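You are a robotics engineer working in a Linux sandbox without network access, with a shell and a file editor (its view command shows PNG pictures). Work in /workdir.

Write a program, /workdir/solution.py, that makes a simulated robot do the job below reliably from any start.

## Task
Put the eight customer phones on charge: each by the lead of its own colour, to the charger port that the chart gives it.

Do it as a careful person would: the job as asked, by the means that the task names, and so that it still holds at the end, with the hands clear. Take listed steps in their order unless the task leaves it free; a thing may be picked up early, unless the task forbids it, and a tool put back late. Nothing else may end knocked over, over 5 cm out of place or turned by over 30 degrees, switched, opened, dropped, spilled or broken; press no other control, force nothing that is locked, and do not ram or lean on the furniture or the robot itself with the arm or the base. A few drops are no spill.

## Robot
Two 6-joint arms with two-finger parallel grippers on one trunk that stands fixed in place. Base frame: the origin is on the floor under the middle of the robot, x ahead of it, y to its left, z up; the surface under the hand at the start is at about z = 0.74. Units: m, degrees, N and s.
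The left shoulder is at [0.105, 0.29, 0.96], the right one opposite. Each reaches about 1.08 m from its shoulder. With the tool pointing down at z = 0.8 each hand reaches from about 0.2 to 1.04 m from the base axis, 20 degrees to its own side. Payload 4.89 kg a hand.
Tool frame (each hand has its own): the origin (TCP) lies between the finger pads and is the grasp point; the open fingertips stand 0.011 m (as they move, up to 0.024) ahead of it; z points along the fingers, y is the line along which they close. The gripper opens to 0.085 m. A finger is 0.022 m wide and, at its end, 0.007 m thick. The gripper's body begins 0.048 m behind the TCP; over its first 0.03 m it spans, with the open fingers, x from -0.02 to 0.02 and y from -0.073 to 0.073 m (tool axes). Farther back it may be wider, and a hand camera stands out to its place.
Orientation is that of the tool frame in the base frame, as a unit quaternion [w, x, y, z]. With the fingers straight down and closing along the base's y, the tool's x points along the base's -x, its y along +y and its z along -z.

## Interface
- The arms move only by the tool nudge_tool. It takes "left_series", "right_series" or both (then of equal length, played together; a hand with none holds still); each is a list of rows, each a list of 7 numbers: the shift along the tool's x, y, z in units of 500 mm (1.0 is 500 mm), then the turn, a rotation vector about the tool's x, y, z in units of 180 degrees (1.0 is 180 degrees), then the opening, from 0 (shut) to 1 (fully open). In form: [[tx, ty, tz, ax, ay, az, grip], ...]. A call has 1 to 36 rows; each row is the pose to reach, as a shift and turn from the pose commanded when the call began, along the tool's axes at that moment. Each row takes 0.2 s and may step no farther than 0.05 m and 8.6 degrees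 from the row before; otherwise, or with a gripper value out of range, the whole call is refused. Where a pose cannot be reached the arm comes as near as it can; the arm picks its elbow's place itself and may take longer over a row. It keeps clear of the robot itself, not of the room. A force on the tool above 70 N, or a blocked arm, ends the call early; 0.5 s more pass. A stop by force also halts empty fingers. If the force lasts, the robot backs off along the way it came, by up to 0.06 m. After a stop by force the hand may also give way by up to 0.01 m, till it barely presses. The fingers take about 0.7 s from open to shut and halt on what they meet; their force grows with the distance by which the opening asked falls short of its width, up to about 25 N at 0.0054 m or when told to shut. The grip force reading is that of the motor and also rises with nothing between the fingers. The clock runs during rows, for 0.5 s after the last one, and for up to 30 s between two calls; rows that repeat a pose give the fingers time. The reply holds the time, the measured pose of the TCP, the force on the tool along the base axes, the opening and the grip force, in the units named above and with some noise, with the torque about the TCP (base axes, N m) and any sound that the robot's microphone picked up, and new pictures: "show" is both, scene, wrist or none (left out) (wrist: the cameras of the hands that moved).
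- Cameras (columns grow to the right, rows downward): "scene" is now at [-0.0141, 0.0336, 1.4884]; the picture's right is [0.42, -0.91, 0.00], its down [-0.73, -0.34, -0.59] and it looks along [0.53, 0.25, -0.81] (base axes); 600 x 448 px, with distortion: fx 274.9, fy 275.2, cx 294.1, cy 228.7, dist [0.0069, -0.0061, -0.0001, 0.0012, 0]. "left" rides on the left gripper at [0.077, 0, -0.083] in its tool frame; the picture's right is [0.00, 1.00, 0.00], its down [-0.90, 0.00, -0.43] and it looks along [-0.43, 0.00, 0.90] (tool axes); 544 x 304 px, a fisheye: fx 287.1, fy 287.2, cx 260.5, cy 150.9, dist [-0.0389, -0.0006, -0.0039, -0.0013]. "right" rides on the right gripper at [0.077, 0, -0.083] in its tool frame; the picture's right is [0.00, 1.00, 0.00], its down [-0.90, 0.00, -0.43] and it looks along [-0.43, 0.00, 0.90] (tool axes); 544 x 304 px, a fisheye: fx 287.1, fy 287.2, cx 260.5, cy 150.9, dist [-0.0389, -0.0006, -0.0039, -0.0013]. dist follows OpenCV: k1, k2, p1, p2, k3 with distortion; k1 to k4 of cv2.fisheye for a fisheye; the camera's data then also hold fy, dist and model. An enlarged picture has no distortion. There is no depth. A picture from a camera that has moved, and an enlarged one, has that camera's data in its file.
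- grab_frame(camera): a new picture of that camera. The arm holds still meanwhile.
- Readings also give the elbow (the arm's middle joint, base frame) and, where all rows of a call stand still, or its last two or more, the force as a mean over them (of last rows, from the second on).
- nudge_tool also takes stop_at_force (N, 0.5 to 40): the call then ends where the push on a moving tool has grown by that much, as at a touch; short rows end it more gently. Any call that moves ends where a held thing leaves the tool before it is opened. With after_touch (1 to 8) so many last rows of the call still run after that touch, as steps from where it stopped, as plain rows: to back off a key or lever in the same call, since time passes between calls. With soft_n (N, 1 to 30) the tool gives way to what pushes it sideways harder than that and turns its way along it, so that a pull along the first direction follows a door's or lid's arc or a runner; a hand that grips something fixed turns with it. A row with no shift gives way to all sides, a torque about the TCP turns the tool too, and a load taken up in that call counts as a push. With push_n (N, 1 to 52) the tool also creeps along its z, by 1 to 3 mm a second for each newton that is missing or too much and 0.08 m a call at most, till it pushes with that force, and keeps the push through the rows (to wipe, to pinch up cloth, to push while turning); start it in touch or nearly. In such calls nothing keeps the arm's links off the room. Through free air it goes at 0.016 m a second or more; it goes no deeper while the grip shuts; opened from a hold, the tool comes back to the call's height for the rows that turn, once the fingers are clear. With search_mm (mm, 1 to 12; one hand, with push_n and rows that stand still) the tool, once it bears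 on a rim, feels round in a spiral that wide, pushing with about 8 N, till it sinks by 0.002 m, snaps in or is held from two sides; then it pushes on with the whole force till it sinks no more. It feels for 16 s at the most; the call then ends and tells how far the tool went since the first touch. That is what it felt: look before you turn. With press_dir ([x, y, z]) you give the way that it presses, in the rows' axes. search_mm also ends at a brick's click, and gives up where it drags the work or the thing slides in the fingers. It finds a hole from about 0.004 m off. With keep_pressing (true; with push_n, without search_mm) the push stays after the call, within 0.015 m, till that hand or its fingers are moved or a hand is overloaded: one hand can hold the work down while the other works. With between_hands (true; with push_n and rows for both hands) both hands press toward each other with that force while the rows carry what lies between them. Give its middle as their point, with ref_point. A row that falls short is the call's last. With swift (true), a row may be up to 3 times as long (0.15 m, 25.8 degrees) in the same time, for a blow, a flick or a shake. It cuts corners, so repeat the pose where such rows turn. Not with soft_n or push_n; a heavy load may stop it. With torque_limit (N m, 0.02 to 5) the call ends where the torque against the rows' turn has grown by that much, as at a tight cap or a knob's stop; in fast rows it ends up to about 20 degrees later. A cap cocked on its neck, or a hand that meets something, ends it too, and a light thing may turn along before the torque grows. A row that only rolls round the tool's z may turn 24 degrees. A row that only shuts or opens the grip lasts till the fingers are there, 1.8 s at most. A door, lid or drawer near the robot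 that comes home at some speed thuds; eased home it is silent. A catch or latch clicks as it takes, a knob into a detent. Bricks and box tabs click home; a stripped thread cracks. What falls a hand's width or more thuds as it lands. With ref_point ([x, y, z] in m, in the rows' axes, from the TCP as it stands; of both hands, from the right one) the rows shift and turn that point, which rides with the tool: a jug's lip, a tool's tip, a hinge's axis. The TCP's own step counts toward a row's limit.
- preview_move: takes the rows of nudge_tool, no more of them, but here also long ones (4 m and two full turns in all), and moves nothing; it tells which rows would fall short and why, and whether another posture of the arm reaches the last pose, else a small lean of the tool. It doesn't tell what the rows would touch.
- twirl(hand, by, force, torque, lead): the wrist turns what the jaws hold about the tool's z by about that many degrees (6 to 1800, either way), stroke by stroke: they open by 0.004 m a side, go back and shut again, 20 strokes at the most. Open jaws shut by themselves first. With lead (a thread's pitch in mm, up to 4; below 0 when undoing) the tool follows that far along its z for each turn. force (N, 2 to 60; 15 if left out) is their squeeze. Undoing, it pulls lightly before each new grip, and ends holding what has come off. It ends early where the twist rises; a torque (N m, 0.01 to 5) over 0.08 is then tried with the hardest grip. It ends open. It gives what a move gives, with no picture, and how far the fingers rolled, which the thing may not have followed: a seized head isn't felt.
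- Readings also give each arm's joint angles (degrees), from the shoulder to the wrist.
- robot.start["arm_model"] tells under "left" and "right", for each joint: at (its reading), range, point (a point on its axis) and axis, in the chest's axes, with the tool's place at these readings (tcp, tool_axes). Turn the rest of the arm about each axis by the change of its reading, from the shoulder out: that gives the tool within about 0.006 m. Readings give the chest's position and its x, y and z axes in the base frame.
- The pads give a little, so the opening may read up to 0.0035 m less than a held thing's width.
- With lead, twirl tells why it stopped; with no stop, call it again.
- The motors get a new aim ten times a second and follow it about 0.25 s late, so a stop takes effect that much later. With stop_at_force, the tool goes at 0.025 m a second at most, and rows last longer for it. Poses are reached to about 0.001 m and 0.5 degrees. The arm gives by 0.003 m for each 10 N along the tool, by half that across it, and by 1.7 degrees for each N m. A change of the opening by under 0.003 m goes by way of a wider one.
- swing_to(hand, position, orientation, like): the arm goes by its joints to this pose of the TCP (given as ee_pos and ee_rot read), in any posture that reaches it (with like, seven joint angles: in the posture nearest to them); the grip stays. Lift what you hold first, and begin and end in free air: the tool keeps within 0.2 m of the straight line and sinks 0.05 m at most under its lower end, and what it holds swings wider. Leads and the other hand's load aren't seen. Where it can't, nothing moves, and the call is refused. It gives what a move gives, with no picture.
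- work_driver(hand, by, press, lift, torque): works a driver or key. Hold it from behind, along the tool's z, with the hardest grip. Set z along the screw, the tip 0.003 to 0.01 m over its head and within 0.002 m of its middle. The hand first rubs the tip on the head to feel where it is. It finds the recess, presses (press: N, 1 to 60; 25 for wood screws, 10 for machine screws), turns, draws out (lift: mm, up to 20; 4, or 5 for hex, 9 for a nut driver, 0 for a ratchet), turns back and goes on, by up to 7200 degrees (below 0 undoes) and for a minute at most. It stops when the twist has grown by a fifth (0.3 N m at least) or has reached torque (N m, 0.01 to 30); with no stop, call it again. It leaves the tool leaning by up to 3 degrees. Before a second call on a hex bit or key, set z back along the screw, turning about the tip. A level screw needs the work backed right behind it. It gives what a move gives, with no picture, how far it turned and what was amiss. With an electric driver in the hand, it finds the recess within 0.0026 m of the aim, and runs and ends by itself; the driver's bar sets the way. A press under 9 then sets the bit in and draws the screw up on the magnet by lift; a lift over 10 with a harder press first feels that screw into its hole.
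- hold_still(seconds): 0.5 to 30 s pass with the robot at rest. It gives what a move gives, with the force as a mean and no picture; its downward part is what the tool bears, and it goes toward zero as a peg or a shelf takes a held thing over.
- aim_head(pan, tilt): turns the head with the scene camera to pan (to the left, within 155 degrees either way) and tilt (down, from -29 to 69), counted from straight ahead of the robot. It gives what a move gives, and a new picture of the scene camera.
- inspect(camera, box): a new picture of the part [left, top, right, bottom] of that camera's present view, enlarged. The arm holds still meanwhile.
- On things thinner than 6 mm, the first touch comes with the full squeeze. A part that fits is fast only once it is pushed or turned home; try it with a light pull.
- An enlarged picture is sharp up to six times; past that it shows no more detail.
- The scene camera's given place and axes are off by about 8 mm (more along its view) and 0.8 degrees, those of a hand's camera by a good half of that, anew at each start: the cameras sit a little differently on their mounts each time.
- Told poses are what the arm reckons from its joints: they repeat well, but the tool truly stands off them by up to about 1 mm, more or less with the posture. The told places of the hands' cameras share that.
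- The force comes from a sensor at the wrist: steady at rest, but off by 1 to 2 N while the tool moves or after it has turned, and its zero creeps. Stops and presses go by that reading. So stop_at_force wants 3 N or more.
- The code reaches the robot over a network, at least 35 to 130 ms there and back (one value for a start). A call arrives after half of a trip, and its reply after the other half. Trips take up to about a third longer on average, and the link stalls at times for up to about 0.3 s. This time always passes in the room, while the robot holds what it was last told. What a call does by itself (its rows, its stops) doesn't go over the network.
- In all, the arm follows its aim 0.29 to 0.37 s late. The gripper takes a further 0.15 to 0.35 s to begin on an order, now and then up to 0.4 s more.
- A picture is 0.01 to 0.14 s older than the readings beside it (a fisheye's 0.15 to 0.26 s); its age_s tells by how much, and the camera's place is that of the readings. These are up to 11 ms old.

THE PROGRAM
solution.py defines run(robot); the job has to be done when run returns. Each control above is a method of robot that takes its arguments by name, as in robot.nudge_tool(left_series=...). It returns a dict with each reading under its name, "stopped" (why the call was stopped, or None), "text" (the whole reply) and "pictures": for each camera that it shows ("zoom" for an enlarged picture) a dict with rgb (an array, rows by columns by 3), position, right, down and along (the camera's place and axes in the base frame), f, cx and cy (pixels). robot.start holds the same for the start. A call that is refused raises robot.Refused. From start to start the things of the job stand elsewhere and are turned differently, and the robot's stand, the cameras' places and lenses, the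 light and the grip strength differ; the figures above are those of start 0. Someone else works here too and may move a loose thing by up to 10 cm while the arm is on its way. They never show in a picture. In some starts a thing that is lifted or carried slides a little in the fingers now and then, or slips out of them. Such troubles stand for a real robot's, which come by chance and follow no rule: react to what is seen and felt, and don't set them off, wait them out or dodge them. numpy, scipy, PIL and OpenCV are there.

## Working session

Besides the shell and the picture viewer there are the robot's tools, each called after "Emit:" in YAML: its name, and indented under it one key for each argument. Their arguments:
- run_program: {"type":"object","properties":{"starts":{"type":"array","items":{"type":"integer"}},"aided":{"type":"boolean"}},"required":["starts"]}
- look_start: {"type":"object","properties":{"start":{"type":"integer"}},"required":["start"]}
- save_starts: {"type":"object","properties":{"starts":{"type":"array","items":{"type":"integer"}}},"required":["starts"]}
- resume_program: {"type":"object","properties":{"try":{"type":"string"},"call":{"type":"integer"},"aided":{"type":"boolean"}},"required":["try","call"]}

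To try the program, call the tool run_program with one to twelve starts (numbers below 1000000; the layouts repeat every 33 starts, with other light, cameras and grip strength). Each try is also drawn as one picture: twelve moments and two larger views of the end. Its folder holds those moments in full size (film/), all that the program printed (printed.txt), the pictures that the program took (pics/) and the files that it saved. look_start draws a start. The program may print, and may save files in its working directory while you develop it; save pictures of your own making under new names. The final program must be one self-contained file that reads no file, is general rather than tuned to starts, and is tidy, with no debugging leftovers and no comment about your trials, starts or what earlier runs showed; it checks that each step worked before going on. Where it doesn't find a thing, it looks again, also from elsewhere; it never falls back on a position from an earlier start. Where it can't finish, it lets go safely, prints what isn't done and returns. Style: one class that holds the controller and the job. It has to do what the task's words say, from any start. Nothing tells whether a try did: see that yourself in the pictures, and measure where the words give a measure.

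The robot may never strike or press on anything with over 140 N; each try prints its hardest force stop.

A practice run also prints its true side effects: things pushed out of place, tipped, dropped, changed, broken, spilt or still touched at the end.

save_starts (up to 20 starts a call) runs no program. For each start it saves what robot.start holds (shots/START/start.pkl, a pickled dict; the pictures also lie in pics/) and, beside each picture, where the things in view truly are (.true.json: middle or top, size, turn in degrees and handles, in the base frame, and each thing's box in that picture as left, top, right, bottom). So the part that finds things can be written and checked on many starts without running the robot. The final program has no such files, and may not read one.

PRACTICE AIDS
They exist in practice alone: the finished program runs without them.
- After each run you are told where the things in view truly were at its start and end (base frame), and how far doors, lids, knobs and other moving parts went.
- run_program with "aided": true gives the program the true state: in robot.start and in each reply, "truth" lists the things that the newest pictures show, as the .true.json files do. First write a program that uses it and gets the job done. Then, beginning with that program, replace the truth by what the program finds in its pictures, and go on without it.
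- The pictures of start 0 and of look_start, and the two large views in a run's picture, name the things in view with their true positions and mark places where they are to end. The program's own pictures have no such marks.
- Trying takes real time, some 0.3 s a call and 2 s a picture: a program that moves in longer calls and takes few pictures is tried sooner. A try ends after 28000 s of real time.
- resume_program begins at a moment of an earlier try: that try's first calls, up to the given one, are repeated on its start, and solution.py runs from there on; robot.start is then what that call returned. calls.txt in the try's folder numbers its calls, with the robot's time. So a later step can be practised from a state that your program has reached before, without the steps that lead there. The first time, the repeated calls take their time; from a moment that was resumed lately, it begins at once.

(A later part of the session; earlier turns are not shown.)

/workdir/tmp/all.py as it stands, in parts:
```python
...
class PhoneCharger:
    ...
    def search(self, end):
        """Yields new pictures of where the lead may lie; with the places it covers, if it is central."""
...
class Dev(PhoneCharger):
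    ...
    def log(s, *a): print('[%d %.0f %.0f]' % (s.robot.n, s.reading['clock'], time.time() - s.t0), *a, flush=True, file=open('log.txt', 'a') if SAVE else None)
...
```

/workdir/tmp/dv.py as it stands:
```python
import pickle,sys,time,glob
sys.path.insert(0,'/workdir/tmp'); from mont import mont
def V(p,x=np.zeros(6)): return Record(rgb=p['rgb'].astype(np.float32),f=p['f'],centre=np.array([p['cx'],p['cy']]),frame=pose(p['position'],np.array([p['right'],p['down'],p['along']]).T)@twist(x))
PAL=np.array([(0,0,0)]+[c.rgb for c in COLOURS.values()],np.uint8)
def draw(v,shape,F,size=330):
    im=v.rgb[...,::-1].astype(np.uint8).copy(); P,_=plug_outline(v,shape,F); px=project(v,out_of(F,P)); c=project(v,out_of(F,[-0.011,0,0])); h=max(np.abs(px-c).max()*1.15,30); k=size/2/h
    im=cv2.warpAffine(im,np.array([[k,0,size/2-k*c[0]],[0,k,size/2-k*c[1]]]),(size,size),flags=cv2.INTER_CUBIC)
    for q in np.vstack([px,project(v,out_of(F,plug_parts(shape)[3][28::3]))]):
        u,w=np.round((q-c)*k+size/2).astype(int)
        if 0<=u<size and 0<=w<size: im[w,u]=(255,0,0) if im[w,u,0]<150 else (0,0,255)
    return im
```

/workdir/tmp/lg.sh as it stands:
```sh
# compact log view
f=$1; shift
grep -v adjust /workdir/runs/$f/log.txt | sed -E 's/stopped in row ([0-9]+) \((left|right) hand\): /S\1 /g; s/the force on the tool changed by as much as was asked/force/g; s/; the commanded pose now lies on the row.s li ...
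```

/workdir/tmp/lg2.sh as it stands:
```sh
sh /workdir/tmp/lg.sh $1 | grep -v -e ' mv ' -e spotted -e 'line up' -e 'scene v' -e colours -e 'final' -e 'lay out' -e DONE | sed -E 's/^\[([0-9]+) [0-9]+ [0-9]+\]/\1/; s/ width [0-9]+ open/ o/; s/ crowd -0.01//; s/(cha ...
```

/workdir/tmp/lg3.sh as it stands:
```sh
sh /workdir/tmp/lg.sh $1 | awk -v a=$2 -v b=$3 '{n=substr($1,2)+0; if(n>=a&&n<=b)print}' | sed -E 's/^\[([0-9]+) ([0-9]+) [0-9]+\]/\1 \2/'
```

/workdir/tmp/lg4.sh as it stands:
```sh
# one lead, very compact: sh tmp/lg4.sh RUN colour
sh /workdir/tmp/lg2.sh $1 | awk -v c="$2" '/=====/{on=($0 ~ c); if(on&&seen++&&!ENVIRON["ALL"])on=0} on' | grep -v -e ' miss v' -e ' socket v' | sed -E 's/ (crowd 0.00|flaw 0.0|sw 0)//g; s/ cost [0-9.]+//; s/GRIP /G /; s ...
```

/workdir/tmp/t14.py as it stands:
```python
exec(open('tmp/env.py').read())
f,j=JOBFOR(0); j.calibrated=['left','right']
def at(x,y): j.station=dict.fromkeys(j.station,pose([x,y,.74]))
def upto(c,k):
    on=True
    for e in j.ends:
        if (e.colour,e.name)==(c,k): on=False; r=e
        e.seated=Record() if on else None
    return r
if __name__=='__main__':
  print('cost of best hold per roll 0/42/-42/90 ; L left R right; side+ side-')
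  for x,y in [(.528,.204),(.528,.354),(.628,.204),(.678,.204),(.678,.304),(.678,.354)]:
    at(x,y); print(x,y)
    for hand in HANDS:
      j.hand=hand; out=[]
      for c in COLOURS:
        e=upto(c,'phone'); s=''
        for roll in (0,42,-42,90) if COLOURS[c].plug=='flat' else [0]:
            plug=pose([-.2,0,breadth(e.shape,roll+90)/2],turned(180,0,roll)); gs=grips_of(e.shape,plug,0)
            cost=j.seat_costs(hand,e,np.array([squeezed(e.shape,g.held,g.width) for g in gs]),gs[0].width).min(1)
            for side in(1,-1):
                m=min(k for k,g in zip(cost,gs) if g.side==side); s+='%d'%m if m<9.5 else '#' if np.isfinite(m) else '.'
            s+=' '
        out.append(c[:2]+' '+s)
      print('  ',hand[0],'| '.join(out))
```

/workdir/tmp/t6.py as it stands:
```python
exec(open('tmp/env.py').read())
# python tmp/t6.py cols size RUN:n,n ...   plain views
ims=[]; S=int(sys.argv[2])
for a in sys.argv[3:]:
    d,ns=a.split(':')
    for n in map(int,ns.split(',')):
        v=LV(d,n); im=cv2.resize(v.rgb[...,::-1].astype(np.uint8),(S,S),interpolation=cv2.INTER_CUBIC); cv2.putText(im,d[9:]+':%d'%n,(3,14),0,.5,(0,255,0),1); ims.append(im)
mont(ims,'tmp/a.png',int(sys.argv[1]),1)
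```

```bash
cd /workdir; grep -n "stops so far" runs/017_start223/log.txt | head -1 | cut -c1-330; tail -22 runs/017_start176/log.txt | cut -c1-130; python tmp/t6.py 5 320 $(for s in 196 169 175 177 166 193; do echo 017_start$s:$(grep -o "miss v[0-9]*" runs/017_start$s/log.txt | cut -c7- | paste -sd,); done)
```

```text
276:[228 433 878]   mv l 1 (-183.5 219.8 32.7 | 29 5 -0) err [1.6 0.6 8. ] F [-1.4 -3.6  3.7] w 0.0 stops so far: 1, the hardest at 70 N stopped in row 1 (left hand): the force on the tool passed its limit at 70 N (the readings are from after the stop); the commanded pose is now the measured one
[429 818 1559] ===== blue
[429 818 1559] DONE blue
[429 818 1559] ===== yellow
[429 818 1559] DONE yellow
[429 818 1559] ===== green
[429 818 1559] DONE green
[429 818 1559] ===== white
[429 818 1559] DONE white
[429 818 1559] ===== orange
[429 818 1559] DONE orange
[429 818 1559] ===== purple
[429 818 1559] DONE purple
[429 818 1559] ===== pink
[429 818 1559] DONE pink
[429 818 1559] CHECK pops 0
[430 821 1561]   mv l 6 (-96.7 -134.0 306.5 | 49 -42 -19) err [ 0.3 -0.   0.7] F [-0.1  1.1  0. ] w 85.1 
[437 825 1572]   mv l 11 (-135.7 220.8 272.3 | -11 -21 -0) err [0.7 0.5 2.3] F [0.5 1.4 0. ] w 85.1 
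[439 828 1576]   mv l 9 (-85.6 -119.5 253.7 | -1 -13 20) err [ 0.1 -0.3 -1.4] F [-0.1  1.8  0.1] w 85.1 
[440 828 1579] seen 0.75 0.92 1.00 0.86 0.86 1.00 1.00 0.99 1.00 0.77 1.00 1.00 1.00 1.00 1.00 1.00 v114
[441 832 1581]   mv l 12 (-197.6 175.4 639.7 | 0 0 -0) err [ 0.   0.  -0.3] F [-0.2  1.8  0.1] w 85.1 
[442 832 1582] final scene v115
[442 832 1582] END seated 16 pics 115 real 1582 T:it_slipped_out_of lay:blph T:no_free_way_for T:no_free_way_for T:no_free_way_for
```

View /workdir/tmp/a.png

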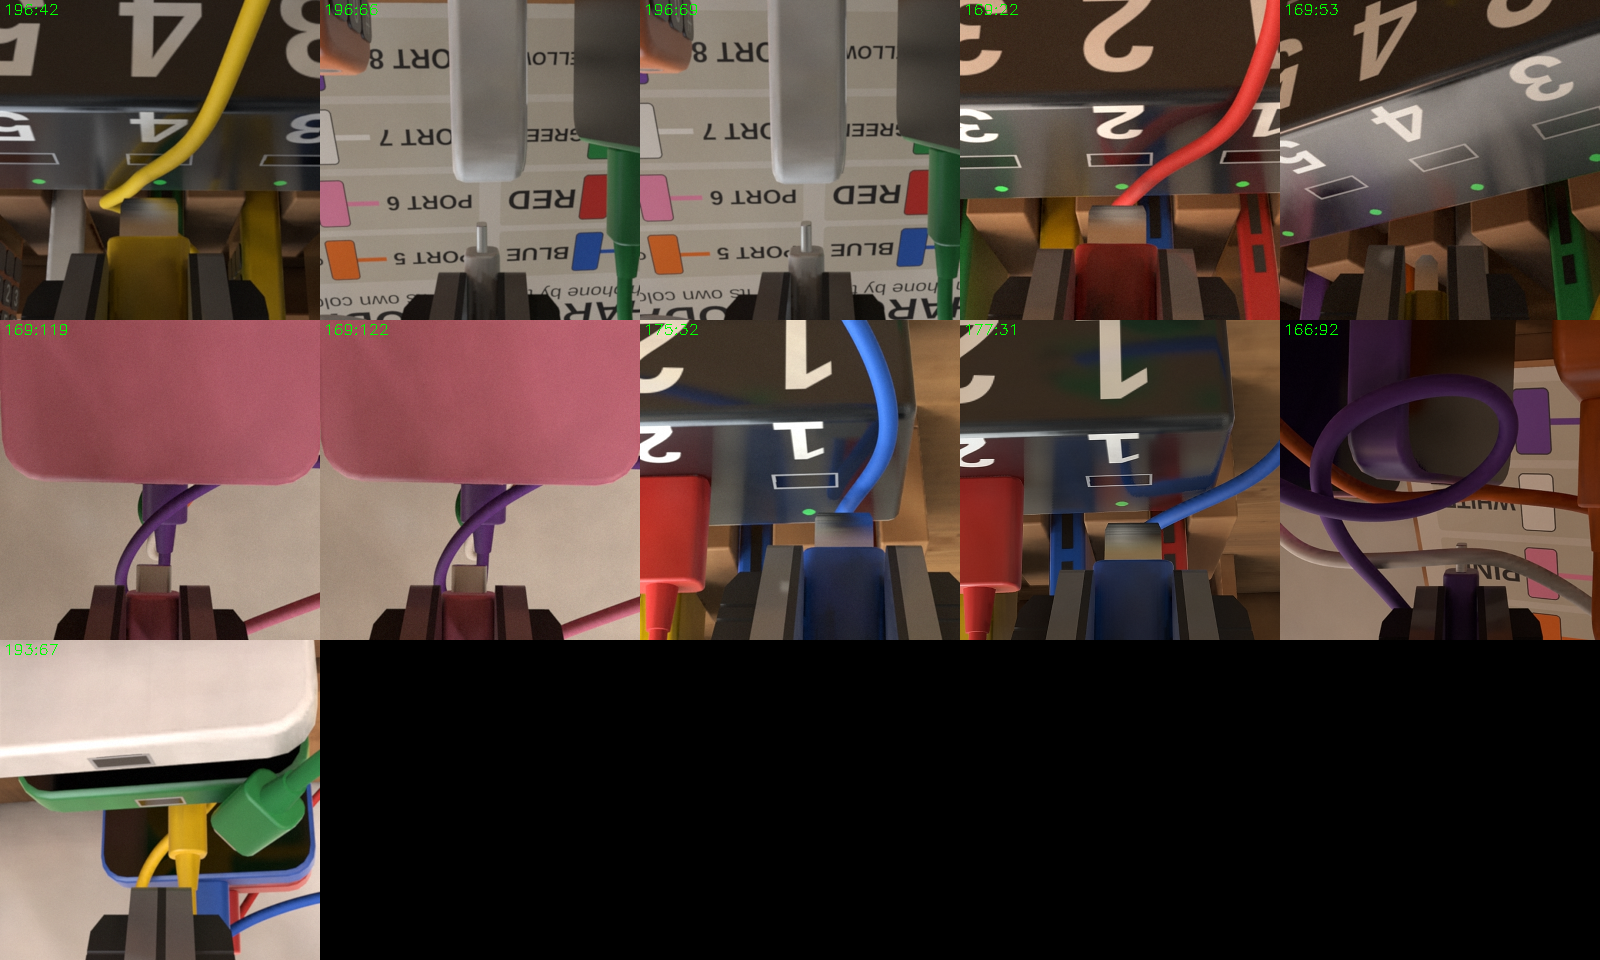

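```bash
cd /workdir && cat > tmp/land.py <<'E'
import re,sys,glob,numpy as np
from collections import defaultdict
ports=dict(zip('blue red green yellow orange pink white purple'.split(),105-30*np.arange(8)))
for run in sys.argv[1:]:
  st=defaultdict(list)
  for f in sorted(glob.glob('runs/%s_*/log.txt'%run)):
    b=None
    for l in open(f):
        if m:=re.search(r'===== (\w+)',l): col=m[1]
        if m:=re.search(r'landing (\d+)',l): b=int(m[1]); miss=0; ok=False; got=None
        if b and 'PUSH False' in l and not ok: miss=1
        if b and 'PUSH True' in l: ok=True
        if b and ok and (m:=re.search(r'measured .*\((\S+) (\S+) \S+ \| (\S+)',l)): got=float(m[1]),float(m[2])-ports[col],float(m[3])
        if b and ok and got and (m:=re.search(r'GRIP (None|\w+ \w+ direct (\d))',l)):
            x,y,yaw=got; st[b].append((miss,np.hypot(x,y),np.degrees(np.arctan2(y,x))%360-b,m[2]=='1')); b=None
  for b in sorted(st):
    X=np.array(st[b]); print(run,b,'n',len(X),'miss',int(X[:,0].sum()),'r %.0f±%.0f'%(X[:,1].mean(),X[:,1].std()),'short',(X[:,1]<135).sum(),'dev %.0f±%.0f'%(X[:,2].mean(),X[:,2].std()),'direct',int(X[:,3].sum()))
E
python tmp/land.py 015 017; sh tmp/lg3.sh 017_start223 225 229 | cut -c1-140; sh tmp/lg3.sh 017_start176 420 429 | grep -v -E "=====|DONE" | cut -c1-120;  sh tmp/lg4.sh 017_start183 orange | cut -c1-200
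```

```text
015 180 n 3 miss 0 r 161±44 short 1 dev 1±4 direct 3
015 190 n 88 miss 1 r 174±40 short 19 dev 8±20 direct 74
015 200 n 4 miss 0 r 175±48 short 1 dev 9±8 direct 4
015 210 n 3 miss 0 r 192±36 short 0 dev 1±2 direct 2
017 170 n 1 miss 0 r 151±0 short 0 dev 1±0 direct 1
017 180 n 1 miss 0 r 234±0 short 0 dev -13±0 direct 1
017 190 n 82 miss 2 r 173±43 short 15 dev 9±18 direct 74
017 200 n 8 miss 1 r 176±35 short 1 dev 2±12 direct 6
017 210 n 1 miss 0 r 231±0 short 0 dev 7±0 direct 1
017 220 n 4 miss 1 r 199±35 short 0 dev 17±6 direct 2
017 230 n 1 miss 0 r 174±0 short 0 dev 6±0 direct 0
225 428 measured [57, 58, 59] (-199.9 221.4 4.3 | 159 -0 -2) 0.90
225 428 GRIP charger left direct 0 slope 85 side 1 width 37 open 51 crowd 0.12 flaw 5.5 skew -2 sw 50 cost 17.4
226 430 mv l 2 (-185.0 218.6 41.0 | 29 5 0) err [ 0.1 -0.6 0.3] F [-0.5 -3. 0.5] w 51.2 
227 431 mv l 4 (-184.7 219.4 25.1 | 29 5 0) err [0.4 0.2 0.4] F [-1. -3.5 1.8] w 51.2 
228 433 mv l 1 (-183.5 219.8 32.7 | 29 5 -0) err [1.6 0.6 8. ] F [-1.4 -3.6 3.7] w 0.0 stops so far: 1, the hardest at 70 N S1 the force on 
228 433 TROUBLE RuntimeError: the fingers did not close on it
229 435 mv l 1 (-183.7 219.7 32.9 | 29 5 -0) err [-0.2 -0.1 0.2] F [-0.1 -2.2 0.4] w 44.7 stops so far: 1, the hardest at 70 N
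420 810 mv l 1 (95.4 -129.8 162.7 | 35 -73 1) err [ 0.9 0.7 -0.9] F [-0.2 0.1 -0.5] w 18.9 
421 812 mv l 3 (63.2 -153.4 176.1 | 39 -73 -2) err [-0.6 -0.1 0.7] F [-0.2 -0.4 0. ] w 18.9 
422 813 mv l 4 (-8.5 -185.8 189.1 | 76 -75 -51) err [ 0.3 -0. 0.2] F [0. 0.7 0.7] w 18.9 
423 813 scene v103
423 813 CHECK pops 0
423 813 TROUBLE RuntimeError: no free way for the arm
424 815 mv l 2 (-37.5 -198.8 212.6 | 76 -75 -51) err [-0.2 -0. 0.4] F [-0.4 0.3 0. ] w 18.9 
425 815 scene v104
425 815 CHECK pops 0
425 815 TROUBLE RuntimeError: no free way for the arm
426 817 mv l 2 (-66.1 -211.4 235.4 | 76 -75 -51) err [ 0.2 0.4 -0.3] F [ 0.1 0.5 -0.1] w 18.9 
427 817 scene v105
427 817 CHECK pops 0
427 817 TROUBLE RuntimeError: no free way for the arm
428 818 mv l 2 (-92.9 -223.8 256.8 | 77 -75 -51) err [ 2. 0.6 -1.7] F [ 0.6 -0.1 0.3] w 18.9 
429 818 scene v106
429 818 CHECK pops 0
288 ===== orange ; sv [-.19 .] 74 ; sv [-.08 -.24] 75 ; sv [ .07 -.25] 76
298 m78 (62 -224 3.9 | 101 0 -87) .97 ; G d0 s85 x1 flaw 1.0 k-87
305 RELEASE (-86 -84 4.8 | 72 -0 -87) ; sv [-.15 -.29] 79
313 m81 (-90 -84 4.3 | 108 8 0) .96 ; G d0 s85 x1 k0
320 RELEASE (-121 -32 7.1 | 101 -0 1) ; sv [-.08 -.24] 82
328 m84 (-125 -29 4.2 | 117 18 -10) .94 ; G d0 s85 x1 k-10
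335 RELEASE (-143 46 7.6 | 104 -0 -11) ; sv [-.09 -.16] 85
343 m87 (-134 23 4.7 | 114 -0 -6) .96 ; G d0 s85 x1 flaw .5 k-6
350 RELEASE (-149 9.5 4.8 | 106 0 -6) ; sv [-.09 -.2] 88
358 m90 (-147 -2.3 5.5 | 147 1 85) .95 ; G d0 s85 x1 k85
365 RELEASE (-164 -35 6.6 | 126 0 85) ; sv [-.04 -.21] 91
373 m93 (-168 -40 5.7 | 167 5 -74) .93 ; G d0 s85 x1 k-74
380 RELEASE (-224 -85 7.6 | 133 -0 -74) ; sv [-.08 -.24] 94
388 m96 (-48 -228 6.5 | -5 -2 59) .51 ; G None ; sv [-.15 -.19] 97
394 m99 (-216 -93 4.7 | 161 17 48) .93 ; G d0 s85 x1 k48
401 RELEASE (-249 -128 7.2 | 144 -0 48) ; sv [-.08 -.25] 100 ; sv [-.19 -.23] 101 ; sv [-.08 -.24] 102 ; sv [-.18 -.24] 103 ; sv [-.22 -.27] 104 ; sv [-.18 -.24] 105 ; sv [ .19 -.23] 106 ; s
423 m109 (-173 -156 4.2 | -3 -0 96) .77
423 m109 (-173 -156 5.3 | -3 -0 160) .97 ; G None ; sv [-.2 -.16] 110 ; sv [.25 .] 111 ; sv [-.09 .21] 112 ; sv [-.22 .24] 113 ; sv [.19 .21] 114
433 FAILED orange
```

```bash
cd /workdir && sed -n '/===== orange/,/FAILED orange/p' runs/017_start183/log.txt | grep GRIP | cut -c1-120 | head -9; cat tmp/t17.py; python tmp/t6.py 4 400 017_start183:79,85,91,101
```

```text
[298 572 1071] GRIP phone left direct 0 slope 85 side 1 width 10 open 24 crowd 0.00 flaw 1.0 skew -87 sw 0 cost 8.1
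[313 602 1127] GRIP phone left direct 0 slope 85 side 1 width 10 open 24 crowd 0.00 flaw 0.0 skew 0 sw 0 cost 7.1
[328 630 1173] GRIP phone left direct 0 slope 85 side 1 width 10 open 24 crowd 0.00 flaw 0.0 skew -10 sw 0 cost 7.4
[343 658 1237] GRIP phone left direct 0 slope 85 side 1 width 10 open 24 crowd 0.00 flaw 0.5 skew -6 sw 0 cost 7.6
[358 687 1289] GRIP phone left direct 0 slope 85 side 1 width 10 open 24 crowd 0.00 flaw 0.0 skew 85 sw 0 cost 7.1
[373 718 1340] GRIP phone left direct 0 slope 85 side 1 width 10 open 24 crowd 0.00 flaw 0.0 skew -74 sw 0 cost 7.2
[388 749 1397] GRIP None
[394 761 1411] GRIP phone left direct 0 slope 85 side 1 width 9 open 23 crowd 0.00 flaw 0.0 skew 48 sw 0 cost 7.4
[423 807 1486] GRIP None
# why a tied plug has no direct grip: per slope  pickroom/seatroom
__name__='x'; exec(open('tmp/t14.py').read())
def cases(run):
    for f in sorted(glob.glob('/workdir/runs/%s_start*/log.txt'%run)):
        L=open(f).read(); a=[float(x) for x in re.search(r'calibrated left \(([^)]*)\)',L).group(1).replace('|','').split()]
        tied=False
        for l in L.split('\n'):
            m=re.search(r'===== (\w+)',l)
            if m: col=m.group(1); tied=False; k=0
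            if 'PUSH True' in l: tied=True
            if 'UNPLUG' in l or 'CHECK' in l: tied=False
            m=re.search(r'measured \[.*\] \(([^)]*)\)',l)
            if m: p=[float(x) for x in m.group(1).replace('|','').split()]
            m=re.search(r'GRIP phone (\w+) direct (\d)',l)
            if m and tied: yield f.split('/')[-2][9:],a,col,k,p,int(m.group(2)); k+=1
if len(sys.argv)>2:
  for name,a,col,k,p,d in cases(sys.argv[1]):
    if '%s:%s:%d'%(name,col,k) not in sys.argv[2:]: continue
    at(a[0]/1000,a[1]/1000); e=upto(col,'phone'); plug=pose(np.array(p[:3])/1000,turned(*p[3:])); j.hand='left'
    print(name,col,p)
    gs=grips_of(e.shape,plug,0); gs=[g for g in gs if g.skew==gs[0].skew]
    for g in sorted(gs,key=lambda g:(-g.side,g.slope)):
        if g.slope>80: continue
        h=squeezed(e.shape,g.held,.0109); b,home=j.approach(e,h); r=j.room('left',np.array([b,home,backed_off(home)]),.019)[0]; i=r.min(0).argmax(); w=r[:,i].argmin()
        print('  ',g.side,g.slope,WHY(j,'left',g.tool,g.width+.014),WHY(j,'left',hovering(g.tool),g.width+.014),'shy%.0f'%(1000*j.room('left',np.array([g.tool,hovering(g.tool)]),g.width+.014,True)[0].min()),'|',i,w,WHY(j,'left',[b,home,backed_off(home)][w][i],.019))
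```

View /workdir/tmp/a.png

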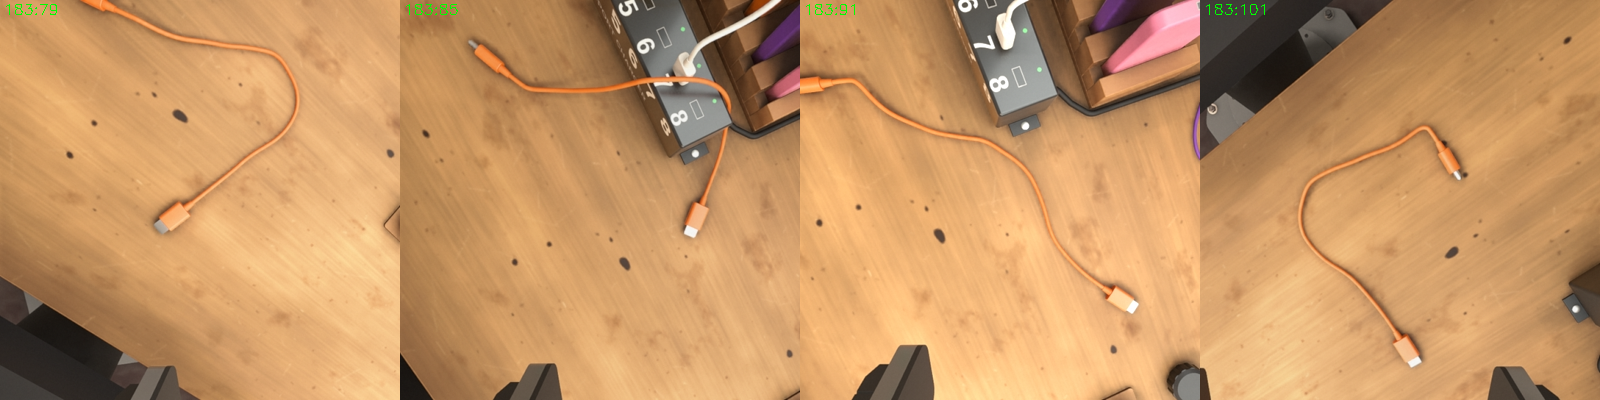

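```bash
cd /workdir && wc -l src/*.py && cat src/c_plug.py
```

```text
  253 src/a_geom.py
  170 src/b_vis.py
  288 src/c_plug.py
  103 src/d_grip.py
  959 src/e_main.py
   81 src/z_dev.py
 1854 total
def colour_table():
    """Sample tints, taken against the wood, with their labels: 0 for the background."""
    def light(rgb):
        return (np.array(rgb, float) / 255) ** 2.2

    wood, rows = light(WOOD), []
    for shade in (0.08, 0.15, 0.3, 0.5, 0.7, 1.0, 1.4):
        grain = [(160, 112, 76), (138, 100, 76)] if shade <= 1 else []
        rows += [(0, shade * (light(rgb) + sheen)) for sheen in (0, 0.06)
                 for rgb in (WOOD, (160, 124, 78), *grain)]
    rows += [(0, light(np.array(cast) * grey)) for grey in (8, 20, 35, 55, 80, 105)
             for cast in ((1, 1, 1), (0.92, 1, 1.15), (1.15, 1, 0.88))]
    for label, (name, colour) in enumerate(COLOURS.items(), 1):
        fringe, *shares = (0.08, 0.3, 0.6, 1) if name == "white" else (0.25, 0.7, 1)
        rows += [(0, shade * (fringe * light(colour.rgb) + (1 - fringe) * wood)) for shade in (0.6, 1)]
        rows += [(label, shade * (share * light(colour.rgb) + (1 - share) * wood + sheen))
                 for shade, share, sheen in product((0.35, 0.5, 0.7, 1, 1.4), shares, (0, 0.05))]
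        rows += [(label, light(rgb)) for rgb in GLOSS_AND_SHADE.get(name, ())]
    tints = tint(255 * np.array([value for _, value in rows]) ** (1 / 2.2)) - tint(WOOD)
    cells = grid(*[np.arange(-TINT_CELLS, TINT_CELLS) + 0.5] * 3) * TINT_STEP
    nearest = cKDTree(tints * [1, 1, 0.5]).query(cells * [1, 1, 0.5])[1]
    return np.array([label for label, _ in rows], np.uint8)[nearest].reshape((2 * TINT_CELLS,) * 3)


TINT_CELLS, TINT_STEP = 40, np.array([0.04, 0.04, 0.06])


def label_colours(view, table):
    """For each pixel the number of its lead colour, from 1, or 0."""
    overexposed = np.float32(view.rgb > 250)
    tints = tint(cv2.GaussianBlur(view.rgb + 15 * overexposed, (0, 0), 0.8))
    wood, desk = tint(WOOD), ~view.hidden | (view.hidden.mean() > 0.95)
    for reach in (0.3, 0.2, 0.15):
        like = desk & (np.linalg.norm(tints[..., :2] - wood[:2], axis=-1) < reach)
        like &= tints[..., 2] > np.percentile(tints[desk, 2], 75) - 0.7
        if like.mean() < 0.02:
            return np.zeros(like.shape, np.uint8)
        wood = np.median(tints[like], 0)
    small = cv2.resize(np.dstack([(tints - wood) * like[..., None], like]).astype(np.float32),
                       (32, 32), interpolation=cv2.INTER_AREA)
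    small = cv2.GaussianBlur(small, (0, 0), 2.5)
    tints -= wood + cv2.resize(small[..., :3] / (small[..., 3:] + 0.01), like.shape[::-1])
    cells = np.clip(np.floor(tints / TINT_STEP) + TINT_CELLS, 0, 2 * TINT_CELLS - 1).astype(int)
    return cv2.medianBlur(table[cells[..., 0], cells[..., 1], cells[..., 2]], 3)


def colour_mask(view, label, point):
    """1 where the picture shows that colour, with soft edges at the scale of the point."""
    per_mm = pixels_per_mm(view, point)
    kernel = cv2.getStructuringElement(cv2.MORPH_ELLIPSE, (2 * round(1.2 * per_mm) + 1,) * 2)
    mask = cv2.morphologyEx((view.labels == label).astype(np.uint8), cv2.MORPH_CLOSE, kernel)
    mask = np.where(view.hidden, 0.4, mask * (view.labels > 0))
    return cv2.GaussianBlur(mask.astype(np.float32), (0, 0), 0.6 * per_mm)


def ring(x, width, thick, corner):
    """Points round a rounded rectangle that stands across the plug at x."""
    angle = np.radians(np.arange(0, 360, 90)[:, None] + np.linspace(0.01, 89.99, 7)).ravel()
    cos, sin = np.cos(angle), np.sin(angle)
    return np.stack([np.full_like(cos, x), np.sign(cos) * (width / 2 - corner) + corner * cos,
                     np.sign(sin) * (thick / 2 - corner) + corner * sin], -1)


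def plug_parts(shape):
    """The corner points of the body, the sleeve, the first bit of cable and the metal tip."""
    def rod(*stations):
        return np.vstack([ring(x, 2 * r, 2 * r, r) for x, r in stations])

    bevel, end = 0.5 * MM, -shape.length - SLEEVE.length
    body = np.vstack([ring(x, shape.width - 2 * cut, shape.thick - 2 * cut, shape.round - cut)
                      for x, cut in ((0, bevel), (-bevel, 0),
                                     (bevel - shape.length, 0), (-shape.length, bevel))])
    return (body, rod((-shape.length, SLEEVE.wide), (end, SLEEVE.narrow)),
            rod((end + MM, CABLE.width), (end - 8 * MM, CABLE.width)),
            np.vstack([ring(*section) for section in shape.tip]))


def about_middle(frames, shape, six):
    """Plug poses shifted along their own axes and turned about the middle of the body."""
    return frames @ pose([-shape.length / 2, 0, 0]) @ twist(six) @ pose([shape.length / 2, 0, 0])


def plug_outline(view, shape, frame):
    """Points of the plug (own frame) on its outline, and outward normals in pixels.

    The shiny tip counts only where the view is of a held plug, whose flanks the pads hide.
    """
    parts = plug_parts(shape)
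    pixels = [project(view, out_of(frame, part)).astype(np.float32) for part in parts]
    hulls = [cv2.convexHull(part, returnPoints=False)[:, 0] for part in pixels]
    eye = into(frame, view.frame[:3, 3])
    per_mm = pixels_per_mm(view, frame[:3, 3])
    hiding = [(0, (1, 2, 3) if eye[0] > 0 else (1, 2)), (1, (0, 2)), (3, (0,))]
    points, normals = [], []
    for own, others in hiding if view.pads else hiding[:2]:
        loop = np.append(hulls[own], hulls[own][0])
        sides = np.diff(pixels[own][loop], axis=0)
        run = np.append(0, np.cumsum(np.linalg.norm(sides, axis=1)))
        marks = np.arange(0.01, run[-1], 0.7 * per_mm)
        spots = np.stack([np.interp(marks, run, c) for c in parts[own][loop].T], -1)
        free = np.array([all(cv2.pointPolygonTest(pixels[k][hulls[k]], tuple(p), True) < -0.4 * per_mm
                             for k in others) for p in project(view, out_of(frame, spots))])
        if view.pads and own == 0:
            free &= abs(into(view.pads.tool, out_of(frame, spots))[:, 1]) < view.pads.gap / 2 - 1.2 * MM
        points.append(spots[free])
        normals.append(unit(sides[np.searchsorted(run, marks[free]) - 1][:, ::-1] * [1, -1]))
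    return np.vstack(points), np.vstack(normals)


def plug_likeness(views, masks, shape, frames):
    """How well plug poses match the masks of its colour: 1 at best."""
    score, place, axis = 0.0, frames[:, :3, 3], frames[:, :3, 0]
    for view, mask in zip(views, masks):
        rim = max(1.1, 2.2 / pixels_per_mm(view, place[0])) * MM
        sight = unit(place - view.frame[:3, 3])
        across = unit(np.cross(axis, sight))

        def reach(way):
            return (abs((way * frames[:, :3, 1]).sum(1)) * (shape.width / 2 - shape.round)
                    + abs((way * frames[:, :3, 2]).sum(1)) * (shape.thick / 2 - shape.round)
                    + shape.round)

        half, slant = reach(across), np.minimum(abs((axis * sight).sum(1)), 0.9)
        end = (reach(np.cross(axis, across)) * slant + rim) / np.sqrt(1 - slant ** 2)
        rear, zero = -shape.length, 0 * half
        stations = np.linspace(-MM, rear + MM, 5)
        inner = [(x + zero, s * (half - MM)) for x in stations for s in (-1, -0.5, 0.5, 1)]
        inner += [(rear - x * MM + zero, zero) for x in (3, 5, 7, 9, 11)]
        outer = [(x + zero, s * (half + rim)) for x in stations for s in (-1, 1)]
        outer += [(end + shape.pale * shape.tip[-1, 0], s * half) for s in (-0.6, -0.2, 0.2, 0.6)]
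        outer += [(end + MM, s * (half - 0.5 * MM)) for s in (-1, 1)]
        outer += [(rear - end - x * MM, s * (SLEEVE.wide + rim) + zero)
                  for x in (0, 1.5, 4) for s in (-1, 1)]
        for sign, spots in ((1, inner), (-1, outer)):
            points = np.array([place + x[:, None] * axis + y[:, None] * across for x, y in spots])
            score = score + sign * sample(mask, project(view, points)).mean(0)
    return score / len(views)


def search_plug(views, masks, shape, guess, spread, random):
    """The best matching pose near a guess; spread is along and about the plug's own axes."""
    best, body = guess[None], plug_parts(shape)[0][::3]
    for scale in (1.0, 0.7, 0.5, 0.35, 0.25, 0.17, 0.1, 0.05):
        tries = np.vstack([best, about_middle(best[random.integers(len(best), size=1200)], shape,
                                              random.normal(size=(1200, 6)) * spread * scale)])
        lowest = carried(tries, body)[..., 2].min(1)
        score = (plug_likeness(views, masks, shape, tries) - 0.25 * tries[:, 2, 0] ** 2
                 - np.maximum(-30 * (lowest + MM), np.minimum(4 * abs(lowest), 0.06)))
        best = tries[np.argsort(-score)[:25]]
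    return best[0], score.max()


def spot_plugs(view, label, shape, random):
    """The likeliest poses of such a plug on the desk, each with its likeness."""
    middle = on_level(view, np.array(view.labels.shape[::-1]) / 2, 0.0)
    mask, per_mm = colour_mask(view, label, middle), pixels_per_mm(view, middle)
    depth = cv2.distanceTransform((mask > 0.5).astype(np.uint8), cv2.DIST_L2, 5) / per_mm
    pixels = np.argwhere((depth > 3) & (depth > cv2.dilate(depth, np.ones((5, 5))) - 0.7))[:, ::-1]
    if not len(pixels):
        return []
    places = on_level(view, random.permutation(pixels)[:300], 5 * MM)
    rots = turned(np.arange(0, 360, 15)[:, None], 0, np.array([0, 90])).reshape(-1, 3, 3)
    frames = (pose(places[:, None], rots) @ pose([shape.length / 2, 0, 0])).reshape(-1, 4, 4)
    score, found = plug_likeness([view], [mask], shape, frames), []
    while len(found) < 3 and score.max() > 0.4:
        plug, likeness = search_plug([view], [mask], shape, frames[score.argmax()],
                                     np.array([2 * MM, MM, MM, 0.1, 0.07, 0.07]), random)
        yaw, _, roll = Rotation.from_matrix(plug[:3, :3]).as_euler("ZYX", degrees=True)
        middle = on_level(view, project(view, out_of(plug, [-shape.length / 2, 0, 0])), 5 * MM)
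        found.append((likeness, pose(middle, turned(yaw, 0, 90 * round(roll / 90)))
                      @ pose([shape.length / 2, 0, 0])))
        for spot in (places[score.argmax() // len(rots)], middle):
            score[np.repeat(np.linalg.norm(places - spot, axis=1), len(rots)) < 0.016] = 0
    return found


def trace_lead(view, label):
    """The places on the desk that the largest patch of this colour covers; none if it is small."""
    mask = cv2.morphologyEx((view.labels == label).astype(np.uint8), cv2.MORPH_OPEN, np.ones((2, 2)))
    patches = cv2.connectedComponents(cv2.dilate(mask, np.ones((15, 15))))[1] * mask
    largest = 1 + np.bincount(patches.ravel(), minlength=2)[1:].argmax()
    places = on_level(view, np.argwhere(patches == largest)[:, ::-1], CABLE.round)
    if len(places) and len(places) > 200 * pixels_per_mm(view, places[0]) ** 2:
        return places
    return places[:0]


def straight_stretches(places, random):
    """Poses, as of plugs, of straight bits of cable; first single strands that are near a plug."""
    tree, found = cKDTree(places), []
    plug = places[tree.query_ball_point(places, 6 * MM, return_length=True).argmax()]
    for place in random.permutation(places)[:60]:
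        near = places[tree.query_ball_point(place, 0.014)]
        _, spread, axes = np.linalg.svd((near - near.mean(0)) / np.sqrt(len(near)), False)
        if spread[0] > 7 * MM and spread[1] < 3 * MM and np.linalg.norm(place - plug) > 0.04:
            frame = pose(near.mean(0), turned(bearing_of(axes[0]))) @ pose([CABLE.length / 2, 0, 0])
            found.append(((spread[1] > 2.1 * MM) + np.linalg.norm(place - plug), frame))
    return [frame for _, frame in sorted(found, key=lambda stretch: stretch[0])]


def edge_offsets(view, pixels, normals, reach):
    """For each outline point, how far out the nearest strong edge lies and how strong it is."""
    steps = np.arange(-reach - 2, reach + 2.1, 0.5)
    along = normals[:, ::-1] * [1, -1]
    lines = pixels[:, None] + steps[:, None] * normals[:, None]
    profile = sum(sample(view.rgb, lines + s * along[:, None]) for s in (-1.5, 0, 1.5)) / 3
    slope = ndimage.gaussian_filter1d(profile, 1.8, axis=1, order=1)
    grey = slope.mean(-1, keepdims=True)
    strength = np.linalg.norm(grey + 2 * (slope - grey), axis=-1)
    peaks = (strength[:, 1:-1] >= strength[:, :-2]) & (strength[:, 1:-1] > strength[:, 2:])
    pick = 1 + (peaks * np.sqrt(strength[:, 1:-1]) * np.exp(-(steps[1:-1] / reach) ** 2)).argmax(1)
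    before, at, after = (strength[np.arange(len(pick)), pick + k] for k in (-1, 0, 1))
    fine = np.clip((after - before) / np.maximum(2 * at - before - after, 1e-6) / 2, -1, 1)
    return steps[pick] + 0.5 * fine, at * peaks.any(1)


def fit_plug(views, shape, guess, spread, reaches=(1.5, 0.9, 0.5, 0.35)):
    """Draws the plug's outline onto the edges. Gives the pose and the share that lies on one."""
    def placed(six):
        return about_middle(guess, shape, six[:6] * spread)

    def misses(unknowns):
        frame, slack = placed(unknowns), 0.12 * unknowns[6:].reshape(-1, 2)
        return np.concatenate([
            (((project(view, out_of(frame, points)) - edge) / per_mm + shift) * normals).sum(1)
            for view, shift, (points, edge, normals, per_mm) in zip(views, slack, seen)])

    eye = np.eye(6 + 2 * len(views))
    unknowns = 0 * eye[0]
    for reach in reaches:
        seen, weights, frame = [], [], placed(unknowns)
        for view in views:
            points, normals = plug_outline(view, shape, frame)
            pixels = project(view, out_of(frame, points))
            per_mm = pixels_per_mm(view, frame[:3, 3])
            offset, strength = edge_offsets(view, pixels, normals, max(reach * per_mm, 2.0))
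            seen.append((points, pixels + offset[:, None] * normals, normals, per_mm))
            weights.append(np.minimum(strength / 4, 1) * in_picture(view, pixels, reach * per_mm + 3))
        weights = np.concatenate(weights)
        for _ in range(4):
            miss = misses(unknowns)
            slopes = np.stack([misses(unknowns + 0.01 * e) - miss for e in eye], 1) / 0.01
            trust = slopes.T * weights / (1 + (miss / (0.2 * reach)) ** 2) / 0.15 ** 2
            unknowns = unknowns - np.linalg.solve(trust @ slopes + eye, trust @ miss + unknowns)
    return placed(unknowns), np.mean(np.exp(-(misses(unknowns) / 0.2) ** 2) * (weights > 0.3))


def measure_plug(views, label, shape, guess, random):
    """The pose of a plug that lies near the guess, and the share of its outline that is seen."""
    masks = [colour_mask(view, label, guess[:3, 3]) for view in views]
    spread = np.array([5 * MM, 5 * MM, 5 * MM, 0.5, 0.2, 0.25])
    rough, likeness = max(
        (search_plug(views, masks, shape, about_middle(guess, shape, [0, 0, 0, 0, 0, turn]),
                     spread * wider, random) for turn, wider in ((0, 1), (0, 2.5), (np.pi, 1.5))),
        key=lambda found: found[1])
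    if likeness < 0.5:
        return rough, 0.0
    return max((fit_plug(views, shape, rough @ pose(rot=turned(roll=roll)), spread)
                for roll in (0, -25, 25, -50, 50, 90)), key=lambda found: found[1])


def spot_socket(view, place, shape):
    """A phone's socket near this place: an even patch in an even case. None if it is hidden."""
    _, length, width, corner = shape.tip[0]
    hole, case = (np.vstack([ring(0, length + more, width + more, max(corner + more / 2, 0))
                             for more in sizes])[:, [1, 2, 0]]
                  for sizes in ((-2 * MM, -0.5 * MM), (3.2 * MM, 4 * MM)))
    places = place + grid(np.arange(-10, 10.1, 0.25), np.arange(-5, 5.1, 0.25), [0]) * MM
    tints = tint(cv2.GaussianBlur(view.rgb, (0, 0), 0.25 * pixels_per_mm(view, place)))
    inner, outer = (sample(tints, project(view, places[:, None] + part)) for part in (hole, case))
    uneven = sum(np.linalg.norm(part - part.mean(1, keepdims=True), axis=-1).mean(1)
                 for part in (inner, outer))
    score = np.linalg.norm(inner.mean(1) - outer.mean(1), axis=-1) - 2 * uneven
    return places[score > 0.93 * score.max()].mean(0) if score.max() > 0.15 else None


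def standing_share(view, end):
    """How much of the place of a seated plug shows the lead's colour, its phone left aside."""
    heights, known = (3, 12), np.ones(view.colours.shape, np.float32)
    if end.name == "phone":
        phone = box_at(end.socket, COLOURS[end.colour].half, 7 * MM, 0.1, 0)
        heights, known = (10, 25), known * ~hidden_pixels(view, [box_corners(phone)])
    across = unit(np.cross(end.socket - view.frame[:3, 3], UP))
    points = end.socket + MM * grid(np.linspace(-2.5, 2.5, 5), np.linspace(*heights, 8)) @ [across, UP]
    pixels = project(view, points + np.arange(-4, 5)[:, None, None] * MM * across)
    return np.max(sample(known * (view.colours == end.label), pixels).mean(1)
                  / np.maximum(sample(known, pixels).mean(1), 0.55))
```

```bash
cd /workdir && cat tmp/t22.py && cat tmp/env.py && cat mk.sh && cat tmp/main.py && ls
```

```text
exec(open('tmp/env.py').read())
# python tmp/t22.py RUN:n,n  -> picture and labels
T=colour_table(); PAL=np.array([(60,60,60)]+[c.rgb for c in COLOURS.values()],np.uint8)[:,::-1]; ims=[]
for a in sys.argv[1:]:
    d,ns=a.split(':')
    for n in map(int,ns.split(',')):
        v=LV(d,n); L=label_colours(v,T)*~v.hidden; im=PAL[L]; im[v.hidden]=0
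        print(d,n,v.rgb.shape,np.median(v.rgb[~v.hidden],0),(v.rgb[...,0]>250).mean().round(2))
        ims.append(cv2.resize(im,(500,500),interpolation=cv2.INTER_AREA))
mont(ims,'tmp/a.png',3,1)
import glob,sys,pickle,zlib,time
exec(compile(''.join(open(f).read() for f in sorted(glob.glob('/workdir/src/[a-y]_*.py'))),'/workdir/tmp/all.py','exec'))
exec(open('/workdir/tmp/dv.py').read())
np.set_printoptions(suppress=True,linewidth=200)
def LV(d,n):
    v=Record(**pickle.loads(zlib.decompress(open(glob.glob(f'/workdir/runs/{d}/v{n:03d}.pkz')[0],'rb').read()))); v.rgb=v.rgb.astype(np.float32); v.pads=getattr(v,'pads',None); return v
def E(F): return '(%.1f %.1f %.1f | %.0f %.0f %.0f)' % (*F[:3, 3] * 1000, *(Rotation.from_matrix(F[:3, :3] @ turned(0, 0.001)).as_euler('ZYX', degrees=True)))
def BGR(v,t=''):
    im=v.rgb[...,::-1].astype(np.uint8).copy(); cv2.putText(im,str(t),(5,22),0,.8,(0,255,0),2); return im

def D(A, B): G = np.linalg.inv(A) @ B; return '(%.1f %.1f %.1f | %.1f %.1f %.1f)' % (*G[:3, 3] * 1000, *np.degrees(Rotation.from_matrix(G[:3, :3]).as_rotvec()))
def JOBFOR(n):
    exec(open('/workdir/tmp/fake.py').read(),globals())
    f=Fake(n); j=PhoneCharger(f); j.station=dict.fromkeys(j.station,f.S)
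    for h in HANDS: f.T[h]=pose(PARKED[h],FINGERS_DOWN)
    j.reading=f.reply(); j.read_job(); return f,j
def WHY(j,hand,F,opening):
    q=j.joints(hand,F)
    if not ((q>JOINT_LOW)&(q<JOINT_HIGH)).all(): return 'J'+''.join(str(i+1) for i in range(6) if not JOINT_LOW[i]<q[i]<JOINT_HIGH[i])
    b=tool_balls(opening); t=out_of(F,b[:,:3]); a,r=arm_balls(hand,q); a=into(j.station[hand],a)[:18]
    P=np.vstack([t,a]); R=np.r_[b[:12,3],b[12:,3]+2*MM,r[:18]+.01]; names=['pad']*12+['fing']*10+['body']*6+['cam']*2+['conn']*2+['wrist']*8+['fore']*7+['elbow']*3
    boxes=dict(desk=[DESK],wall=WALLS[:1],back=WALLS[1:],charger=[CHARGER],rack=[RACK],chart=CHART,feet=FURNITURE[-4:-2],other=FURNITURE[-2:],phones=j.phones()); out=[]
    for k,bx in boxes.items():
        d=box_distance(P,bx)-R
        if k=='desk': d[:12]=1
        if d.min()<0: out.append('%s/%s%.0f'%(names[d.argmin()],k,d.min()*1000))
    return ','.join(out) or 'ok%.0f'%(j.room(hand,F[None],opening)[0][0]*1000)
import re
def JOBRUN(d,upto=None):
    f,j=JOBFOR(0); L=open(f'/workdir/runs/{d}/log.txt').read()
    a=[float(x) for x in re.search(r'calibrated left \(([^)]*)\)',L).group(1).replace('|','').split()]
    S=pose(np.array(a[:3])/1000,turned(a[5])); j.station=dict.fromkeys(j.station,S)
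    for e in j.ends:
        if (e.colour,e.name)==upto: break
        e.seated=upto and Record()
    return j,e
def HELD(d,n):
    M=pickle.load(open(f'/workdir/runs/{d}/marks.pkl','rb')); m=[m for m in M if n in m[0]][-1]; v=LV(d,n); return np.linalg.inv(v.tool)@m[2],v.width
cd /workdir; cat src/[a-z]_*.py > tmp/all.py; cat tmp/all.py "$@" > solution.py; python -m py_compile solution.py; rm -rf __pycache__
LIMIT = 1500
def after_lead(job, pair):
    if job.robot.n > getattr(job, 'shot', 0): v = job.look(np.array([0.02, 0.0, 0.1]), 0.3, 'scene'); job.log('scene v%d' % v.n); job.shot = job.robot.n
def main(job):
    try: job.run()
    except TimeoutError: job.log('TIMEOUT'); job.notes.append('TIMEOUT')
    v = job.look(np.array((0.05, 0, 0.1)), 0.2, 'scene'); job.log('final scene v%d' % v.n); job.notes.append('|%.0f|' % job.reading['clock'])
mk.sh
pics
runs
shots
solution.py
src
start0
tmp
```

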